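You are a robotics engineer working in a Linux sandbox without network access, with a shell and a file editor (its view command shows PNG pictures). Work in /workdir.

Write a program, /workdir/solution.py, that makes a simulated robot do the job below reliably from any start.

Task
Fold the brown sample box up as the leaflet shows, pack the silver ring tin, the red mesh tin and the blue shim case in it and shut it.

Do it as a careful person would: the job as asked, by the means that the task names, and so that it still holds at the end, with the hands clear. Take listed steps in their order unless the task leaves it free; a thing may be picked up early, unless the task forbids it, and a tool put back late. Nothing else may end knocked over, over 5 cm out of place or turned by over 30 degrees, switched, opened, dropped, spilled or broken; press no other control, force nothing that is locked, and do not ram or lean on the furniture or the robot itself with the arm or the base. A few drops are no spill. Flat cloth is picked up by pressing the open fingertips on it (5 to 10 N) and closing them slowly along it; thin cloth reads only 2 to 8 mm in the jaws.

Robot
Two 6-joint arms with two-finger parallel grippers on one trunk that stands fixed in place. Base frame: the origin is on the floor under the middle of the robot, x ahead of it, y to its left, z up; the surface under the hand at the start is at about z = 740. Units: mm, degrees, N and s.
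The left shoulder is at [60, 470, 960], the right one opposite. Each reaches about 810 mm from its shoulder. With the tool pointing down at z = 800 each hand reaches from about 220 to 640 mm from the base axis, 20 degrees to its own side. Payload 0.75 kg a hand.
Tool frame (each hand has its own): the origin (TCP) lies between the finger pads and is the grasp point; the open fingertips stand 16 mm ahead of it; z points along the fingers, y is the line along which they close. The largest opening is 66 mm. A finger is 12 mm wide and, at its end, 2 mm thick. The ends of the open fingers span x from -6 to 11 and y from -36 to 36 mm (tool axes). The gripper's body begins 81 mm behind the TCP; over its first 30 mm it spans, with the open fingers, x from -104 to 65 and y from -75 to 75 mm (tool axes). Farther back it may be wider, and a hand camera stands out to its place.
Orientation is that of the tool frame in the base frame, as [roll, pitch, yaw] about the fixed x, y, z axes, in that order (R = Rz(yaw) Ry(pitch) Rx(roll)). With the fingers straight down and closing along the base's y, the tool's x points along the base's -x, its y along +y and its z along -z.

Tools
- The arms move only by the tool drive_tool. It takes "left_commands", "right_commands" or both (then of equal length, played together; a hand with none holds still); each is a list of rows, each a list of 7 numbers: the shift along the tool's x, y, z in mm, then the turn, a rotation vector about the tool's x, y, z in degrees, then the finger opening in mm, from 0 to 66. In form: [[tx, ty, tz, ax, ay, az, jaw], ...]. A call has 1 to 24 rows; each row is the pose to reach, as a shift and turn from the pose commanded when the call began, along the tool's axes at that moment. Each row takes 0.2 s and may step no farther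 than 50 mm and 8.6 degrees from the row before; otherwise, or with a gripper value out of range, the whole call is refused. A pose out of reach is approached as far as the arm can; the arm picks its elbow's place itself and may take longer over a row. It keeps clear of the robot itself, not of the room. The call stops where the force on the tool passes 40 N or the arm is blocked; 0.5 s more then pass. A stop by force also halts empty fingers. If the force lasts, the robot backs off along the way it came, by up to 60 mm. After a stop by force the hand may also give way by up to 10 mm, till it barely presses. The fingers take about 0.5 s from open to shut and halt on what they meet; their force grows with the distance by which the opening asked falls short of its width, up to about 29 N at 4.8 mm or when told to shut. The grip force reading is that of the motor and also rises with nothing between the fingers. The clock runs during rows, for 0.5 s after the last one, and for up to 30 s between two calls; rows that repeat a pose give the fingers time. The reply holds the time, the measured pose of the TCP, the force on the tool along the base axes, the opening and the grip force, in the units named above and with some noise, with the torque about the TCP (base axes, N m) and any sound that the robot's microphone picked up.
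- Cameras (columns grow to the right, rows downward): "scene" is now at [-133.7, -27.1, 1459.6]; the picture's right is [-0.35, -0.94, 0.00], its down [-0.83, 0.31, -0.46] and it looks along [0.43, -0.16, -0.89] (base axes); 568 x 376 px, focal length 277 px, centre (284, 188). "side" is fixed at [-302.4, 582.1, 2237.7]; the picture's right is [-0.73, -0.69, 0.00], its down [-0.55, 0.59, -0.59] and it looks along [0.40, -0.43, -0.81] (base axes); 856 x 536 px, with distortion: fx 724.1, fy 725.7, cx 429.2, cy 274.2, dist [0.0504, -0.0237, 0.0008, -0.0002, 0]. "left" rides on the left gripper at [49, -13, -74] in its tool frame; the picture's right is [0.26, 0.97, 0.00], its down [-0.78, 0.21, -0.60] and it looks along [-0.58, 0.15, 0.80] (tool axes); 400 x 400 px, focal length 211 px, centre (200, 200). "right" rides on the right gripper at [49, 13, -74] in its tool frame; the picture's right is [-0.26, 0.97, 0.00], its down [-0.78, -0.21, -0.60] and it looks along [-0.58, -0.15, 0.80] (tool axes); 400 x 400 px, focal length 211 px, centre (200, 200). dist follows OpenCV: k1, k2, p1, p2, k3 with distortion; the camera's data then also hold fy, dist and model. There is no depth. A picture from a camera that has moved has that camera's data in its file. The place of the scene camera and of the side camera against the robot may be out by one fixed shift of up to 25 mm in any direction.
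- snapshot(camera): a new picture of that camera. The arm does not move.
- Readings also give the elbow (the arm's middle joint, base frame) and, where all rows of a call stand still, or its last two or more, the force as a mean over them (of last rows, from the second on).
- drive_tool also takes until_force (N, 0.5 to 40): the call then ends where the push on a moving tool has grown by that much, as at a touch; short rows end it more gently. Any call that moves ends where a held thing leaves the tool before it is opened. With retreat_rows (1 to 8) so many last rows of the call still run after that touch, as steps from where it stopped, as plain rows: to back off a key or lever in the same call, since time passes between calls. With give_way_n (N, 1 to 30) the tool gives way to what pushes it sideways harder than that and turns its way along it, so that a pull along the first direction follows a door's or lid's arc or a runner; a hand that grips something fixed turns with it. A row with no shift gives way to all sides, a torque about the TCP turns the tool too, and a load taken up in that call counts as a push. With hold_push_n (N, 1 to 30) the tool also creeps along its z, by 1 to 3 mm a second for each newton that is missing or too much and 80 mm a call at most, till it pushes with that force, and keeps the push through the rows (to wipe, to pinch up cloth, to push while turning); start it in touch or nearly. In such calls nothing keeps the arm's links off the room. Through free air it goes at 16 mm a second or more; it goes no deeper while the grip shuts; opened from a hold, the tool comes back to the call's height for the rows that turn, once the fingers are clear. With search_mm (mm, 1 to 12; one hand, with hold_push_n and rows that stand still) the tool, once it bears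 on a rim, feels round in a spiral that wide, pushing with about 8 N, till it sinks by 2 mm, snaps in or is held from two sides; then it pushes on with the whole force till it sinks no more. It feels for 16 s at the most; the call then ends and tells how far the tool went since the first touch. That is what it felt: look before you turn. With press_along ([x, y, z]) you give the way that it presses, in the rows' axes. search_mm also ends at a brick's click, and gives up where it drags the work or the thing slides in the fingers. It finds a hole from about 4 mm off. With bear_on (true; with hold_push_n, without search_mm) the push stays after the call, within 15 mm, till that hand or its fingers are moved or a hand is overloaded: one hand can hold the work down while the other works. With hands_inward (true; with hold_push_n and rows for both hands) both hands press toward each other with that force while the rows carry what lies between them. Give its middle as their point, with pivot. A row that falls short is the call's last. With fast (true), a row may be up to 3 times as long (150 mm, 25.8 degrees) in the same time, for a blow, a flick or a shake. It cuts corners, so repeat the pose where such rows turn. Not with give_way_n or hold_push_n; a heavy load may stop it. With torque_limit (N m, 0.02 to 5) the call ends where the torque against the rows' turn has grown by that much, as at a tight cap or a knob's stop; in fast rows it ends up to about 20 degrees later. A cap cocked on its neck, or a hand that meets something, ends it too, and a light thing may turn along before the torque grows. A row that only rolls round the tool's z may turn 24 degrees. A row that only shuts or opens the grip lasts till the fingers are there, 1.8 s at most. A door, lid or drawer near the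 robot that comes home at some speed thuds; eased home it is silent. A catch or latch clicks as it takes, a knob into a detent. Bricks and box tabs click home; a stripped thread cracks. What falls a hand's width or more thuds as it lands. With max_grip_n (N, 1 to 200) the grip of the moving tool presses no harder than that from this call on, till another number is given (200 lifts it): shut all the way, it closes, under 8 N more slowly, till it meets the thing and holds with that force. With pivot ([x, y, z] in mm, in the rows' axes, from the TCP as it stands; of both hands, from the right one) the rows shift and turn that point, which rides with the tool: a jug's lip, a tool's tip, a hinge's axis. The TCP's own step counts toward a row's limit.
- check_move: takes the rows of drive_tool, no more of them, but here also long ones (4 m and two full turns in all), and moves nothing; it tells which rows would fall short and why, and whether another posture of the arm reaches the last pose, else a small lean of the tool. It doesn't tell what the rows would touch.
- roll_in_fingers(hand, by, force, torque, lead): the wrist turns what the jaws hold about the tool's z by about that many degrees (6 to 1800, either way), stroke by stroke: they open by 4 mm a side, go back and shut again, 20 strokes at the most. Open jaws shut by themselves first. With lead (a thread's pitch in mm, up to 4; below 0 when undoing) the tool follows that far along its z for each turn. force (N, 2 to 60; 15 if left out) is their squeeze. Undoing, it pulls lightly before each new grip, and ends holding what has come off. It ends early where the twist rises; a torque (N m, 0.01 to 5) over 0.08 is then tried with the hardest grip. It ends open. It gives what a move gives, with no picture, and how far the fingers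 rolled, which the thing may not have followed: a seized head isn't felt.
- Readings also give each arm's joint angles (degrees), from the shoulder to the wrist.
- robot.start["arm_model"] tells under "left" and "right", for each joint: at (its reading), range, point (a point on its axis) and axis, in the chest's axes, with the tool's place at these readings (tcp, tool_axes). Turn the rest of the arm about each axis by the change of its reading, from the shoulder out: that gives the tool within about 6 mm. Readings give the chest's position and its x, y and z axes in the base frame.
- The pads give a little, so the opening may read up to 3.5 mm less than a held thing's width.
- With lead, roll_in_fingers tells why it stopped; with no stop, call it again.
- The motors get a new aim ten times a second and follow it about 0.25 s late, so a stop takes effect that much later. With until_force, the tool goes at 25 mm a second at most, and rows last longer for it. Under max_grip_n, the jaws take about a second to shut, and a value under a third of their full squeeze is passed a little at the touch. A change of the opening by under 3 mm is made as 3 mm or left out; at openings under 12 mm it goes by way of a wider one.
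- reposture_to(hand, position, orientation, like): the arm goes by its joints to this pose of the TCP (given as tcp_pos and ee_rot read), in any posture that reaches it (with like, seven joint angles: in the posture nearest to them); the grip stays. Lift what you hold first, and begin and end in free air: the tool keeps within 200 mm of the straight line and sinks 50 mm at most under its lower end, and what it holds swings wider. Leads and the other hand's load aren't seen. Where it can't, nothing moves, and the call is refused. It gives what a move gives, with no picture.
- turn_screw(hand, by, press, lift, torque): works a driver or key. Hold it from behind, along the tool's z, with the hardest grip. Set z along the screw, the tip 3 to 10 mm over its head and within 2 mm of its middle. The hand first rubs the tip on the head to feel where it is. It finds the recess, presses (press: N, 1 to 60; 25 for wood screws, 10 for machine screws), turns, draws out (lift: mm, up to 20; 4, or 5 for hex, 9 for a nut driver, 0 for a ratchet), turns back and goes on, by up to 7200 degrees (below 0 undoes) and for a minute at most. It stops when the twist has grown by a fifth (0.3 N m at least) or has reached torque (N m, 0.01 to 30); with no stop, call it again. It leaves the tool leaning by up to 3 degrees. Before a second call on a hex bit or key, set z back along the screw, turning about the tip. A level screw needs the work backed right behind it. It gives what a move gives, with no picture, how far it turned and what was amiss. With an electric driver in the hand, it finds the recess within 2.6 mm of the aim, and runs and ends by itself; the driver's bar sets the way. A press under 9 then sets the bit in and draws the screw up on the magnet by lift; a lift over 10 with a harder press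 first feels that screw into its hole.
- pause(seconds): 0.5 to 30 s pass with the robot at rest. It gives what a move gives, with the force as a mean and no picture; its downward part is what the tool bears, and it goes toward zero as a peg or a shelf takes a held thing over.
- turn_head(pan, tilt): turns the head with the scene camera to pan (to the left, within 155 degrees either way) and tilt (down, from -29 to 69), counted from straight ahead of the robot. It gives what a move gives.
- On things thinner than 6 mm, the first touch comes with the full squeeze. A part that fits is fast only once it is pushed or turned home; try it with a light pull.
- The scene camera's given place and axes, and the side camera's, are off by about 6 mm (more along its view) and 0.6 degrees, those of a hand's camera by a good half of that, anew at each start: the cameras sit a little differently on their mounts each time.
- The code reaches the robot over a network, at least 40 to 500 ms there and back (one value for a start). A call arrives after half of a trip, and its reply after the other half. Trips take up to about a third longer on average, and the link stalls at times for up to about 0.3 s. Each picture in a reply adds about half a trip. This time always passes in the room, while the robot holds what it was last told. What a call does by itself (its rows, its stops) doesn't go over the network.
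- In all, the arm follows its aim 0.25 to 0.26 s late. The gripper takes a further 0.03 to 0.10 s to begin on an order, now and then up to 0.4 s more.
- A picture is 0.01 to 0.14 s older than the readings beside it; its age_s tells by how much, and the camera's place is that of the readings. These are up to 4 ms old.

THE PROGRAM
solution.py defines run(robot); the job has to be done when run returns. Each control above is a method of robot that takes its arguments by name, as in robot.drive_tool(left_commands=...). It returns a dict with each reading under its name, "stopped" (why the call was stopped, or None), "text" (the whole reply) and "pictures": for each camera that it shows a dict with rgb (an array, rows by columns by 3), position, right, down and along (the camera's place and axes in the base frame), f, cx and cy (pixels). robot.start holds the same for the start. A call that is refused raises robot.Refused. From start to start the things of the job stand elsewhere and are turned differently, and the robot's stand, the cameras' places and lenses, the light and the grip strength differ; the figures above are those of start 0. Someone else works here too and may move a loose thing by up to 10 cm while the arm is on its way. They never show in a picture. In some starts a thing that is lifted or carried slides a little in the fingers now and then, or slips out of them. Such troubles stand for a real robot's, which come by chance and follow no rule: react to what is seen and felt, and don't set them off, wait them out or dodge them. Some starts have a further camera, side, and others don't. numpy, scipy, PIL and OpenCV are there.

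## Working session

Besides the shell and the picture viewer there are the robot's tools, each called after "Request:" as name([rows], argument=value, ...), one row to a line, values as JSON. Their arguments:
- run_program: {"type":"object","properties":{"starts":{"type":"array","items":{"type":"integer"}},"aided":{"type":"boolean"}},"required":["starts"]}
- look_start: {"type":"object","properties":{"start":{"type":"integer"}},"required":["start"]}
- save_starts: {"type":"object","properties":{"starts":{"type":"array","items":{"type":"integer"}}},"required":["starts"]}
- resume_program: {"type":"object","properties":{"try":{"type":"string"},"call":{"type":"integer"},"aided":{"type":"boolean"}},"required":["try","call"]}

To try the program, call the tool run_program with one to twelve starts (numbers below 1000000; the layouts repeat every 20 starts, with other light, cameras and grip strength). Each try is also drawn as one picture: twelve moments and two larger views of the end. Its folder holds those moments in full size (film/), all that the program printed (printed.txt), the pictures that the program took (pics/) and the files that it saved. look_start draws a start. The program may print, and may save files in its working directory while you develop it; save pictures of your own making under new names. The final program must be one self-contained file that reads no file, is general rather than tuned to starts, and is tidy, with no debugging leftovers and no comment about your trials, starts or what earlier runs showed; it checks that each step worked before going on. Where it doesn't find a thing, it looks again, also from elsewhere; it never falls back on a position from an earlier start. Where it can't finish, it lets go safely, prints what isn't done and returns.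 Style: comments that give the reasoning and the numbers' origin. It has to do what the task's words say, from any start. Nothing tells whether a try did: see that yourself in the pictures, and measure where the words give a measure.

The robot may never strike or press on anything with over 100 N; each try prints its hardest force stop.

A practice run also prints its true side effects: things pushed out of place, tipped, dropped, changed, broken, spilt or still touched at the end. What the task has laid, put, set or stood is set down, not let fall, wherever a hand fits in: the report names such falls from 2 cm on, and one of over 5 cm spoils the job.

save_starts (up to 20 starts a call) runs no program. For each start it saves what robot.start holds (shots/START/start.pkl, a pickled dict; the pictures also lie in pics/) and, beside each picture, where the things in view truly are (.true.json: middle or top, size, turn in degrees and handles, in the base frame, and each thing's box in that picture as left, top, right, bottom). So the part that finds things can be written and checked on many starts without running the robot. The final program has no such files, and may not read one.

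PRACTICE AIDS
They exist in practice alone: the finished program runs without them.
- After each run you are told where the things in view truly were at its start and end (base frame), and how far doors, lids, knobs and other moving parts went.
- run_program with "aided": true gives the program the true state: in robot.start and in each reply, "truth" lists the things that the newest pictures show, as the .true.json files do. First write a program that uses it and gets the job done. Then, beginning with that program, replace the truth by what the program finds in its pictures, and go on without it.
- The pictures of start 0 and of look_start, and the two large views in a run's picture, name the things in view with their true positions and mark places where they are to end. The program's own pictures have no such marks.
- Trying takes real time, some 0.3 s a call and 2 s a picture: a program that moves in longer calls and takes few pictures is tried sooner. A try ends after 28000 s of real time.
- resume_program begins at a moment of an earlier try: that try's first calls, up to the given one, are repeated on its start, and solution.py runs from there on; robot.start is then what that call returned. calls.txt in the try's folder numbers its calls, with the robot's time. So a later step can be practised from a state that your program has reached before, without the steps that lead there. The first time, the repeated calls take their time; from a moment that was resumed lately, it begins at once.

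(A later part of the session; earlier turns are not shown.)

```bash
cd /workdir; wc -l src/*; cat build.sh sm.sh; cat dev/harness.py
```

```text
    96 src/10_geometry.py
   304 src/20_arm.py
   170 src/30_box.py
   292 src/40_vision.py
    93 src/50_items.py
   182 src/60_job.py
   220 src/62_items.py
   108 src/64_hold.py
   296 src/66_fold.py
   246 src/68_lid.py
    25 src/69_main.py
  2032 total
#!/bin/sh
cd /workdir; cat src/[0-9]*.py > dev/sol.py
#!/bin/sh
# usage: sm.sh [run-prefix] [extra grep pattern]: summary of logs of the newest batch
p=${1:-$(ls runs | tail -1 | cut -d_ -f1)}
for d in runs/${p}_*; do echo "== $d"; grep -E "TROUBLE|BAD|Error|Trouble|!!|stopped${2:+|$2}" $d/log.txt | grep -v "held thing left" | cut -c1-${W:-210}; grep "=== saved" $d/log.txt | tail -1 | cut -c1-250; done
"""dev harness: logs calls, saves pictures with beliefs and truth, checkpoints"""
import sys,os,pickle,time,traceback,builtins
sys.path.insert(0,'/workdir/dev')
import numpy as np, sol
from sol import *
np.set_printoptions(precision=1,suppress=True,linewidth=220)
NAMES={'left side':'left side','right side':'right side','left front ear':'left front ear','right front ear':'right front ear','left back ear':'left back ear','right back ear':'right back ear','front wall':'front','wall top':'top','inner wall':'inner','back wall':'back','lid':'lid','left lid wing':'left wing','right lid wing':'right wing','tuck flap':'flap','lid flap':'flap','flap':'flap'}
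S={}
def note(*a):
    a=[round(float(x),2) if isinstance(x,(float,np.floating)) else x for x in a]
    builtins.print(f"[{S['P'].n}]" if 'P' in S else '',*a,file=open('log.txt','a'))
sol.note=note
class Proxy:
    def __init__(s,robot,n=0,T=None):
        s.r=robot;s.n=n;s.start=robot.start;s.Refused=robot.Refused;s.T=T or {};s.age={};s.eat(robot.start);s.last=robot.start;s.tag=''
    def eat(s,r):
        for t in r.get('truth',[]) or []: k=t['name'].replace('brown sample box ','');k=NAMES.get(k,k);s.T[k]=t;s.age[k]=s.n
    def __getattr__(s,name):
        f=getattr(s.r,name)
        def call(**kw):
            r=f(**kw);s.n+=1;s.eat(r)
            if name=='snapshot':
                j=S['job'];c=kw['camera'];arm={'left':j.left,'right':j.right}.get(c)
                pickle.dump(dict(cam=c,shot=r['pictures'][c],camera=arm and arm.camera(),read=arm and arm.read,opening=arm and arm.opening,hands=[a.true_pose() for a in j.rig.arms],box=j.box,T=s.T,age=s.age,n=s.n,tag=sys._getframe(2).f_code.co_name+'<'+sys._getframe(3).f_code.co_name),open(f'snap{s.n:04d}.pkl','wb'))
            else:
                if 'left_tcp_pos' in r: s.last=r
                extra=[l[:150] for l in r.get('text','').split('\n') if l and not l.startswith(('time_s','left_','right_','chest','head pan','left joints','right joints','truth','stops so'))]
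                if extra and name!='check_move': note('  !!',name,extra)
                j=S.get('job')
                if j: pickle.dump((s.n,name,[(a.joints,a.going,a.trim,a.commanded,a.aim) for a in j.rig.arms],{k:v for k,v in r.items() if k not in('text','pictures','truth')},s.T),open('calls.pkl','ab'))
            return r
        return call
def truth_angles(): return {k:t['now'] for k,t in S['P'].T.items() if 'now' in t}
def ang():
    P=S['P'];b=P.T.get('brown sample box')
    if not b: return ''
    short=lambda n:''.join(w[0] for w in n.split()) if ' ' in n else n
    return f"T{[int(c) for c in b['centre']]} {b['yaw']+90:.0f} t{b['tilt']} "+' '.join(f"{short(k)}={t['now']:.0f}"+('' if P.age.get(k)==P.n else '?') for k,t in sorted(P.T.items()) if 'now' in t and abs(t['now'])>1.5)
def show(arm,*tag):
    j=S['job'];R=turn(Z,j.box.yaw);p=arm.true_pose()
    note(*tag,arm.name[0],'tip',j.box.local(p.tip()),'err',(p.tip()-arm.aim.but(jaw=arm.opening).tip())@R,'F',vec(*j.rig.reply[arm.name+'_wrist_force'])@R,'jaw',arm.opening,ang())
sol.show=show;sol.ang=ang;sol.truth_angles=truth_angles;sol.S=S
def save(name):
    j=S['job'];P=S['P'];r=j.rig.robot;j.rig.robot=None;unchunk(j)
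    pickle.dump((j,P.n,P.T),open(f'state_{name}.pkl','wb'));j.rig.robot=r;note('=== saved',name,'call',P.n,'t',P.last['time_s'],ang())
def play(robot,stages,state=None,at=None):
    if state:
        j,n,T=pickle.load(open(state,'rb'))
        j.rig.__dict__.setdefault('clicks',0)
        if at:
            f=open(f'/workdir/runs/{at[0]}/calls.pkl','rb')
            while True:
                n,_,arms,reply,T=pickle.load(f)
                if n==at[1]: break
            for a,v in zip(j.rig.arms,arms): a.joints,a.going,a.trim,a.commanded,a.aim=v
            j.rig.take(reply)
        P=S['P']=Proxy(robot,n,T);j.rig.robot=P
    else:
        P=S['P']=Proxy(robot);j=Job(P)
    S['job']=j
    try:
        for st in stages:
            if callable(st): st(j);save(st.__name__.strip('<>'))
            else: eval('j.'+st+('' if '(' in st else '()'),{**vars(sol),'j':j});save(''.join(c for c in st if c.isalnum() or c=='_'))
    except Exception: note(traceback.format_exc()[-900:]);note(ang())
sol.debug=lambda *a:None
sol.save=save
def chunked(j,n=2,names=(),finger=0,minlen=12):
    """play long single-arm paths n rows at a time, logging"""
    rig=j.rig;old=type(rig).play
    def play(paths,**o):
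        L=max(map(len,paths.values()))
        if L<minlen or sys._getframe(1).f_code.co_name=='travel': return old(rig,paths,**o)
        for k in range(0,L,n):
            old(rig,{a:p[k:k+n] or p[-1:] for a,p in paths.items()},**o)
            t=truth_angles()
            for a in paths: note(k,a.name[0],[t.get(m) for m in names],j.box.local(a.true_pose().tip(finger)),'aim',j.box.local(a.aim.tip(finger)),a.aim.force@turn(Z,j.box.yaw),'F',vec(*rig.reply[a.name+'_wrist_force'])@turn(Z,j.box.yaw),a.opening)
    rig.play=play
def unchunk(j): j.rig.__dict__.pop('play',None)
def whole(robot,first=0,last=99,state=None,cheat=False,tries=4,at=None,extra=()):
    """steps first..last (inclusive) with retries; state_sNN.pkl is saved after step NN"""
    S['cheat']=cheat
    def stage(k):
        def f(j):
            name,step,*args=j.steps()[k];note('######',k,name);j.persist(step,*args,tries=tries)
        f.__name__=f's{k:02d}';return f
    play(robot,[stage(k) for k in range(first,min(last,17)+1)]+list(extra),state,at)
```

```bash
cd /workdir; cat src/00* src/10_geometry.py src/20_arm.py 2>/dev/null
```

```text
import re
import sys
from contextlib import suppress
from functools import partial
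from itertools import product

import cv2
import numpy as np
from scipy.ndimage import map_coordinates
from scipy.spatial import cKDTree
from scipy.spatial.distance import cdist
from scipy.spatial.transform import Rotation


class Trouble(Exception):
    """A step could not be done or did not take."""


class Stopped(Trouble):
    """The robot ended a move early."""


# ---------------------------------------------------------------- geometry

def vec(*values):
    return np.array(values, float)


X, Y, Z = np.eye(3)
NO_FORCE = np.zeros(3)


def unit(v):
    return v / np.linalg.norm(v, axis=-1, keepdims=True)


def cos(degrees):
    return np.cos(np.radians(degrees))


def sin(degrees):
    return np.sin(np.radians(degrees))


def wrap(angle, period=360.0):
    return (angle + period / 2) % period - period / 2


def turn(axis, degrees):
    """Rotation matrix about a unit axis."""
    x, y, z = axis
    k = np.array([[0, -z, y], [z, 0, -x], [-y, x, 0]])
    return np.eye(3) + sin(degrees) * k + (1 - cos(degrees)) * k @ k


def from_rotvec(degrees):
    return Rotation.from_rotvec(degrees, degrees=True).as_matrix()


def to_rotvec(matrix):
    return Rotation.from_matrix(matrix).as_rotvec(degrees=True)


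def heading(v):
    return np.degrees(np.arctan2(v[1], v[0]))


def level(direction):
    """Horizontal unit vector with this heading."""
    return vec(cos(direction), sin(direction), 0)


def tool(yaw, lean=0.0, toward=0.0):
    """Fingers down, the camera looking along heading `yaw`; then the wrist is
    leant over by `lean` toward the heading `toward`."""
    return turn(level(toward + 90), lean) @ turn(Z, yaw) @ np.diag([-1.0, 1.0, -1.0])


def fork_axes(along, across):
    """Tool axes with the fingers pointing `along` and closing as nearly as may be `across`."""
    x = unit(np.cross(across, along))
    return np.stack([x, np.cross(along, x), along], 1)


def gauss_newton(residuals, start, rounds, weights=None):
    """Small least-squares solver; also gives the information matrix."""
    x = np.array(start, float)
    for _ in range(rounds):
        error = residuals(x)
        slope = np.array([(residuals(x + 1e-3 * d) - error) / 1e-3 for d in np.eye(len(x))]).T
        w = np.ones(len(error)) if weights is None else weights(error)
        information = slope.T @ (slope * w[:, None])
        x -= np.linalg.solve(information, slope.T @ (w * error))
    return x, information


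# ---------------------------------------------------------------- the arms

# Link lengths and the upper arm's crank angle, from the robot's arm model.
UPPER_ARM, FOREARM, HAND, CRANK = 305.9, 300.0, 199.8, 11.31
TIP = 16.0          # the fingertips stand this far ahead of the TCP
TIP_X = 3.5         # middle of the 10 mm wide fingertip, along the tool's x
OPEN = 66.0
# The joints are springs with friction. Stiffness (N m/rad), the lag that
# friction causes (degrees) and the sag (degrees per N m of weight) were
# identified from commanded against read joint angles.
STIFFNESS = vec(75, 265, 227, 78, 37, 10.4)
FRICTION_LAG = vec(0.24, 0.62, 0.46, 0.1, 0.08, 0.21)
SAG = vec(0, 0.147, 0.157, 0.3, 0.3, 0)


class Pose:
    """Where a hand is to be: TCP, axes, finger opening and the force it is to exert."""

    def __init__(self, p, axes, jaw=OPEN, force=NO_FORCE):
        self.p, self.axes, self.jaw, self.force = np.array(p, float), axes, jaw, force

    def but(self, shift=NO_FORCE, jaw=None, force=None):
        return Pose(self.p + shift, self.axes, self.jaw if jaw is None else jaw,
                    self.force if force is None else force)

    def at_height(self, z):
        return self.but(Z * (z - self.p[2]), force=NO_FORCE)

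    def tip(self, finger=0):
        return self.p + self.axes @ vec(TIP_X, finger * self.jaw / 2, TIP)


def tip_at(point, axes, jaw=OPEN, finger=0, force=NO_FORCE):
    """Pose that puts a fingertip (+1 or -1 along the tool's y; 0: midway) on a point."""
    return Pose(point - axes @ vec(TIP_X, finger * jaw / 2, TIP), axes, jaw, force)


class Arm:
    """Kinematics, calibration and command bookkeeping of one arm."""

    def __init__(self, name):
        self.name = name
        self.side = 1 if name == "left" else -1
        self.shoulder = vec(60, 470 * self.side, 960)
        self.offset = np.zeros(6)       # true minus read joint angles
        self.mount = np.zeros(6)        # the camera's shift and turn on its mount
        self.going = np.zeros(6)        # which way each joint last moved
        self.trim = np.zeros(6)         # correction learnt from the readings
        self.aim = self.joints = self.commanded = self.read = self.opening = None

    def forward(self, q):
        """TCP, tool axes and each joint's (point, axis)."""
        waist = turn(Z, q[0])
        elbow = self.shoulder + UPPER_ARM * waist @ vec(sin(q[1] + CRANK), 0, cos(q[1] + CRANK))
        fore = waist @ turn(Y, q[1] + q[2] - 90)
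        wrist = elbow + FOREARM * fore[:, 0]
        rolled = fore @ turn(X, q[3])
        hand = rolled @ turn(Y, q[4]) @ turn(X, q[5])
        axes = np.stack([-hand[:, 2], hand[:, 1], hand[:, 0]], 1)
        links = [(self.shoulder, Z), (self.shoulder, waist[:, 1]), (elbow, waist[:, 1]),
                 (wrist, fore[:, 0]), (wrist, rolled[:, 1]), (wrist, hand[:, 0])]
        return wrist + HAND * axes[:, 2], axes, links

    def inverse(self, p, axes):
        w = p - HAND * axes[:, 2] - self.shoulder
        d = min(np.linalg.norm(w), UPPER_ARM + FOREARM - 1e-6)
        rise = np.degrees(np.arctan2(w[2], np.hypot(w[0], w[1])))
        upper, lower = (np.degrees(np.arccos((a * a + d * d - b * b) / (2 * a * d)))
                        for a, b in ((UPPER_ARM, FOREARM), (FOREARM, UPPER_ARM)))
        shoulder, slope = 90 - rise - upper - CRANK, lower - rise
        fore = turn(Z, heading(w)) @ turn(Y, slope)
        z = fore.T @ axes[:, 2]
        roll, pitch = heading([-z[2], z[1]]), np.degrees(np.arccos(np.clip(z[0], -1, 1)))
        x = (fore @ turn(X, roll) @ turn(Y, pitch)).T @ axes[:, 0]
        return vec(heading(w), shoulder, slope + 90 - shoulder, roll, pitch, heading([-x[2], x[1]]))

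    def bulk(self, pose):
        """Points over the hand and the forearm."""
        links = self.forward(self.inverse(pose.p, pose.axes))[2]
        middle = np.linspace(links[2][0], links[3][0], 10)
        return np.vstack([hand_points(pose)] + [middle + 32 * side for side in (X, -X, Y, -Y, Z, -Z)])

    def weight_torque(self, q):
        """Torque of the links' weight on each joint (N m)."""
        _, axes, links = self.forward(q)
        elbow, wrist = links[2][0], links[3][0]
        masses = ((self.shoulder + 0.7 * (elbow - self.shoulder), 0.8, 2),
                  (elbow + 0.55 * (wrist - elbow), 0.73, 3), (wrist + 120 * axes[:, 2], 0.85, 6))
        torque = np.zeros(6)
        for centre, kg, borne_by in masses:
            for j, (point, axis) in enumerate(links[:borne_by]):
                lever = (centre - point) / 1000
                torque[j] += 9.81 * kg * (lever[0] * axis[1] - lever[1] * axis[0])
        return torque

    def reading_for(self, pose):
        """The joint readings at which the hand truly has this pose."""
        return self.inverse(pose.p, pose.axes) - self.offset

    def spare(self, pose):
        """Degrees left to the nearest joint limit, stretched elbow or straight wrist."""
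        q = self.reading_for(pose)
        return min(68 - q[1], q[2] - 36, 172 - q[2], 150 - abs(q[3]), q[4] - 8, 122 - q[4], 168 - abs(q[5]))

    def true_pose(self, read=None, offset=None):
        read = self.read if read is None else read
        offset = self.offset if offset is None else offset
        p, axes, _ = self.forward(read + offset)
        return Pose(p, axes, self.opening)

    def command_for(self, pose):
        """Next command: leads the aim by the sag, the friction's lag and the spring
        travel that the wanted force needs."""
        q = self.reading_for(pose)
        self.going = np.clip(self.going + (q - self.joints) / 0.15, -1, 1)
        self.trim = self.trim * np.exp(-np.abs(q - self.joints).max() / 12)
        self.joints = q
        tip = pose.tip()
        push = [np.cross(axis, tip - point) @ pose.force / 1000 for point, axis in self.forward(q)[2]]
        lead = -SAG * self.weight_torque(q) + FRICTION_LAG * self.going + np.degrees(push / STIFFNESS)
        return self.forward(q + lead + self.trim)[:2]

    def between(self, start, end, step):
        """Evenly spaced poses on the straight way to `end`, within the limits of a row."""
        spin = to_rotvec(start.axes.T @ end.axes)
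        swing = np.abs(self.reading_for(end) - self.reading_for(start)).max()
        count = 1 + int(max(np.linalg.norm(end.p - start.p) / step, np.linalg.norm(spin) / 6.5, swing / 12,
                            np.linalg.norm(end.force - start.force) / 3))
        return [Pose(start.p + (end.p - start.p) * f, start.axes @ from_rotvec(spin * f), end.jaw,
                     start.force + (end.force - start.force) * f) for f in np.arange(1, count + 1) / count]

    def swing(self, start, end):
        """Poses along the way by the joints, which never winds the wrist the wrong way round."""
        a, b = (self.inverse(pose.p, pose.axes) for pose in (start, end))
        count = 1 + int(max(np.abs(b - a).max() / 5, np.linalg.norm(end.p - start.p) / 30))
        return [Pose(*self.forward(a + (b - a) * f)[:2], end.jaw) for f in np.arange(1, count + 1) / count]

    def camera(self, pose=None, mount=None):
        """The hand camera for a true tool pose; its nominal mount is the task's."""
        pose = self.true_pose() if pose is None else pose
        mount = self.mount if mount is None else mount
        s = self.side
        axes = np.array([[0.2562 * s, -0.7757, -0.5769], [0.9666, 0.2056 * s, 0.1526 * s], [0, -0.5968, 0.8024]])
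        return Camera(pose.p + pose.axes @ (vec(48.7, -12.8 * s, -73.8) + mount[:3]),
                      pose.axes @ from_rotvec(mount[3:]) @ axes)


def finger_points(pose, fingers=(1, -1)):
    """Points along the four edges of the tapering fingers, which toe in by 5 degrees."""
    back = np.r_[0:40:2.0, 40:85:8.0]
    edges = [np.stack([x + flare * back, s * (pose.jaw / 2 + y + taper * back), TIP - back], 1)
             for s in fingers for x, flare in ((-1.6, -0.34), (8.5, 0.2)) for y, taper in ((0, 0.09), (2, 0.38))]
    return pose.p + np.vstack(edges) @ pose.axes.T


# Rail, the bracket on one side of it, the camera on the other, and the wrist (tool axes).
BODY = np.vstack([np.stack(np.meshgrid(*[np.linspace(a, b, 2 + int((b - a) / 18)) for a, b in block]), -1).reshape(-1, 3)
                  for block in (((-35, 30), (-75, 75), (-115, -81)), ((-104, -35), (-25, 25), (-135, -81)),
                                ((35, 65), (-28, 28), (-100, -70)), ((-35, 35), (-35, 35), (-225, -115)))])


def hand_points(pose):
    return np.vstack([finger_points(pose), pose.p + BODY @ pose.axes.T])


def gap(points, others):
    return cKDTree(points).query(others)[0].min()


def clearance(tree, points):
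    return tree.query(points, distance_upper_bound=60)[0].min()


def room_margin(points):
    """How far these points keep off the robot's own overhanging base plate, the higher
    cart at the bench's left end, the wall, and the corner where the leaflet leans."""
    x, y, z = points.T
    plate = np.maximum(x - 178, z - 845)
    cart = np.max([243 - y, z - 815, 285 - x], 0)
    foot = x - 0.3 * (z - TABLE)
    leaflet = np.max([y + 290, 0.9 * (y + 540 - 0.5 * foot), 405 - foot, z - 1005], 0)
    return np.min([plate, cart, leaflet, 740 - x])


class Rig:
    """Both arms on the robot: turns true poses into drive_tool rows."""

    def __init__(self, robot):
        self.robot = robot
        self.left, self.right = self.arms = Arm("left"), Arm("right")
        self.clicks = 0
        self.take(robot.start)
        for arm in self.arms:
            self.restart(arm)

    def take(self, reply):
        self.reply = reply
        self.clicks += (reply.get("heard") or "").count("click")
        for arm in self.arms:
            axes = Rotation.from_euler("xyz", reply[arm.name + "_ee_rot"], degrees=True).as_matrix()
            arm.read = arm.inverse(vec(*reply[arm.name + "_tcp_pos"]), axes)
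            arm.opening = reply[arm.name + "_opening"]

    def restart(self, arm):
        """After a stop both arms go slack where they are: each is then commanded to its
        measured pose, plus the lead that keeps it from sagging."""
        jaw = arm.opening if arm.aim is None else arm.aim.jaw
        arm.aim = arm.true_pose().but(jaw=min(jaw, OPEN))
        arm.joints, arm.commanded = arm.read, arm.forward(arm.read - SAG * arm.weight_torque(arm.read))[:2]

    def pin(self, arm, pose):
        """Go to a pose given outright, so that the commanded pose is known exactly."""
        p, axes = arm.command_for(pose)
        angles = Rotation.from_matrix(axes).as_euler("xyz", degrees=True)
        with suppress(self.robot.Refused):
            self.take(self.robot.reposture_to(hand=arm.name, position=p.tolist(), orientation=angles.tolist()))
            arm.aim, arm.commanded = pose.but(jaw=arm.aim.jaw), (p, axes)

    def play(self, paths, resumes=5, **options):
        """Play one pose a row, for one or both arms. The robot also stops when card that it
        took to be held slides between the fingers; up to `resumes` times the move then goes on."""
        for arm, path in paths.items():
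            if min(map(arm.spare, path)) < -4:
                raise Trouble(f"a pose is out of the {arm.name} arm's reach")
        length = max(map(len, paths.values()))
        paths = {arm: path + path[-1:] * (length - len(path)) for arm, path in paths.items()}
        for first in range(0, length, 24):
            before = {arm: dict(vars(arm)) for arm in paths}
            rows = {arm.name + "_commands": self.rows(arm, path[first:first + 24]) for arm, path in paths.items()}
            try:
                self.take(self.robot.drive_tool(**rows, **options))
            except self.robot.Refused as refusal:
                for arm, state in before.items():
                    vars(arm).update(state)
                raise Trouble(f"the robot refused a move: {refusal}") from refusal
            if self.reply["stopped"]:
                waiting = {arm: arm.aim for arm in self.arms if arm not in paths}
                for arm in self.arms:
                    self.restart(arm)
                slid = re.search(r"row (\d+).*left the tool", self.reply["stopped"])
                if not (slid and resumes):
                    raise Stopped(self.reply["stopped"])
                for arm, pose in waiting.items():
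                    self.move(arm, pose)
                k = min(first + int(slid[1]), length) - 1
                return self.play({arm: arm.between(arm.aim, path[k], 10) + path[k + 1:] for arm, path in paths.items()},
                                 resumes - 1, **options)

    @staticmethod
    def rows(arm, path):
        rows, (p0, axes0) = [], arm.commanded
        for arm.aim in path:
            p, axes = arm.commanded = arm.command_for(arm.aim)
            rows.append([*(axes0.T @ (p - p0)).tolist(), *to_rotvec(axes0.T @ axes).tolist(),
                         float(np.clip(arm.aim.jaw, 0, OPEN))])
        return rows

    @staticmethod
    def line(arm, poses, step, start=None):
        path, last = [], start or arm.aim
        for pose in poses:
            path += arm.between(last, pose, step)
            last = pose
        return path

    def move(self, arm, *poses, step=25.0, **options):
        """Straight moves through these poses, `step` mm a row."""
        self.play({arm: self.line(arm, poses, step)}, **options)

    def settle(self, arm, tolerance=1.2):
        """In free air: correct the command if the readings show the hand off its aim. A joint
        that fell short is led farther; one that ran past is turned round against its friction."""
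        for _ in range(2):
            if np.linalg.norm(arm.true_pose().tip() - arm.aim.but(jaw=arm.opening).tip()) < tolerance:
                return
            error = arm.joints - arm.read
            error[np.abs(error) < 0.1] = 0
            arm.trim = arm.trim + np.where(error * arm.going > 0, 0.7 * error, 0) * (1, 1, 1, 0.4, 1, 0.4)
            arm.going = np.where(error != 0, np.sign(error), arm.going)
            self.play({arm: [arm.aim] * 2})

    def home_in(self, arm, tolerance=1.5):
        """Against a springy load: lead the joints by what they fall short of their aim."""
        for _ in range(2):
            if np.linalg.norm(arm.true_pose().tip() - arm.aim.but(jaw=arm.opening).tip()) < tolerance:
                return
            arm.trim = arm.trim + np.clip(0.8 * (arm.joints - arm.read), -1, 1) * (1, 1, 1, 0.4, 1, 0)
            self.play({arm: [arm.aim] * 2})

    def pause(self, seconds):
        self.take(self.robot.pause(seconds=seconds))

    def picture(self, arm):
        shot = self.robot.snapshot(camera=arm.name)["pictures"][arm.name]
        camera = arm.camera()
        camera.lens = shot["f"], shot["cx"], shot["cy"]
        return Picture(shot["rgb"], camera, [each.true_pose() for each in self.arms])

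    def overview(self):
        shot = self.robot.snapshot(camera="scene")["pictures"]["scene"]
        axes = np.stack([shot["right"], shot["down"], shot["along"]], 1)
        return Picture(shot["rgb"], Camera(vec(*shot["position"]), axes, (shot["f"], shot["cx"], shot["cy"])))
```

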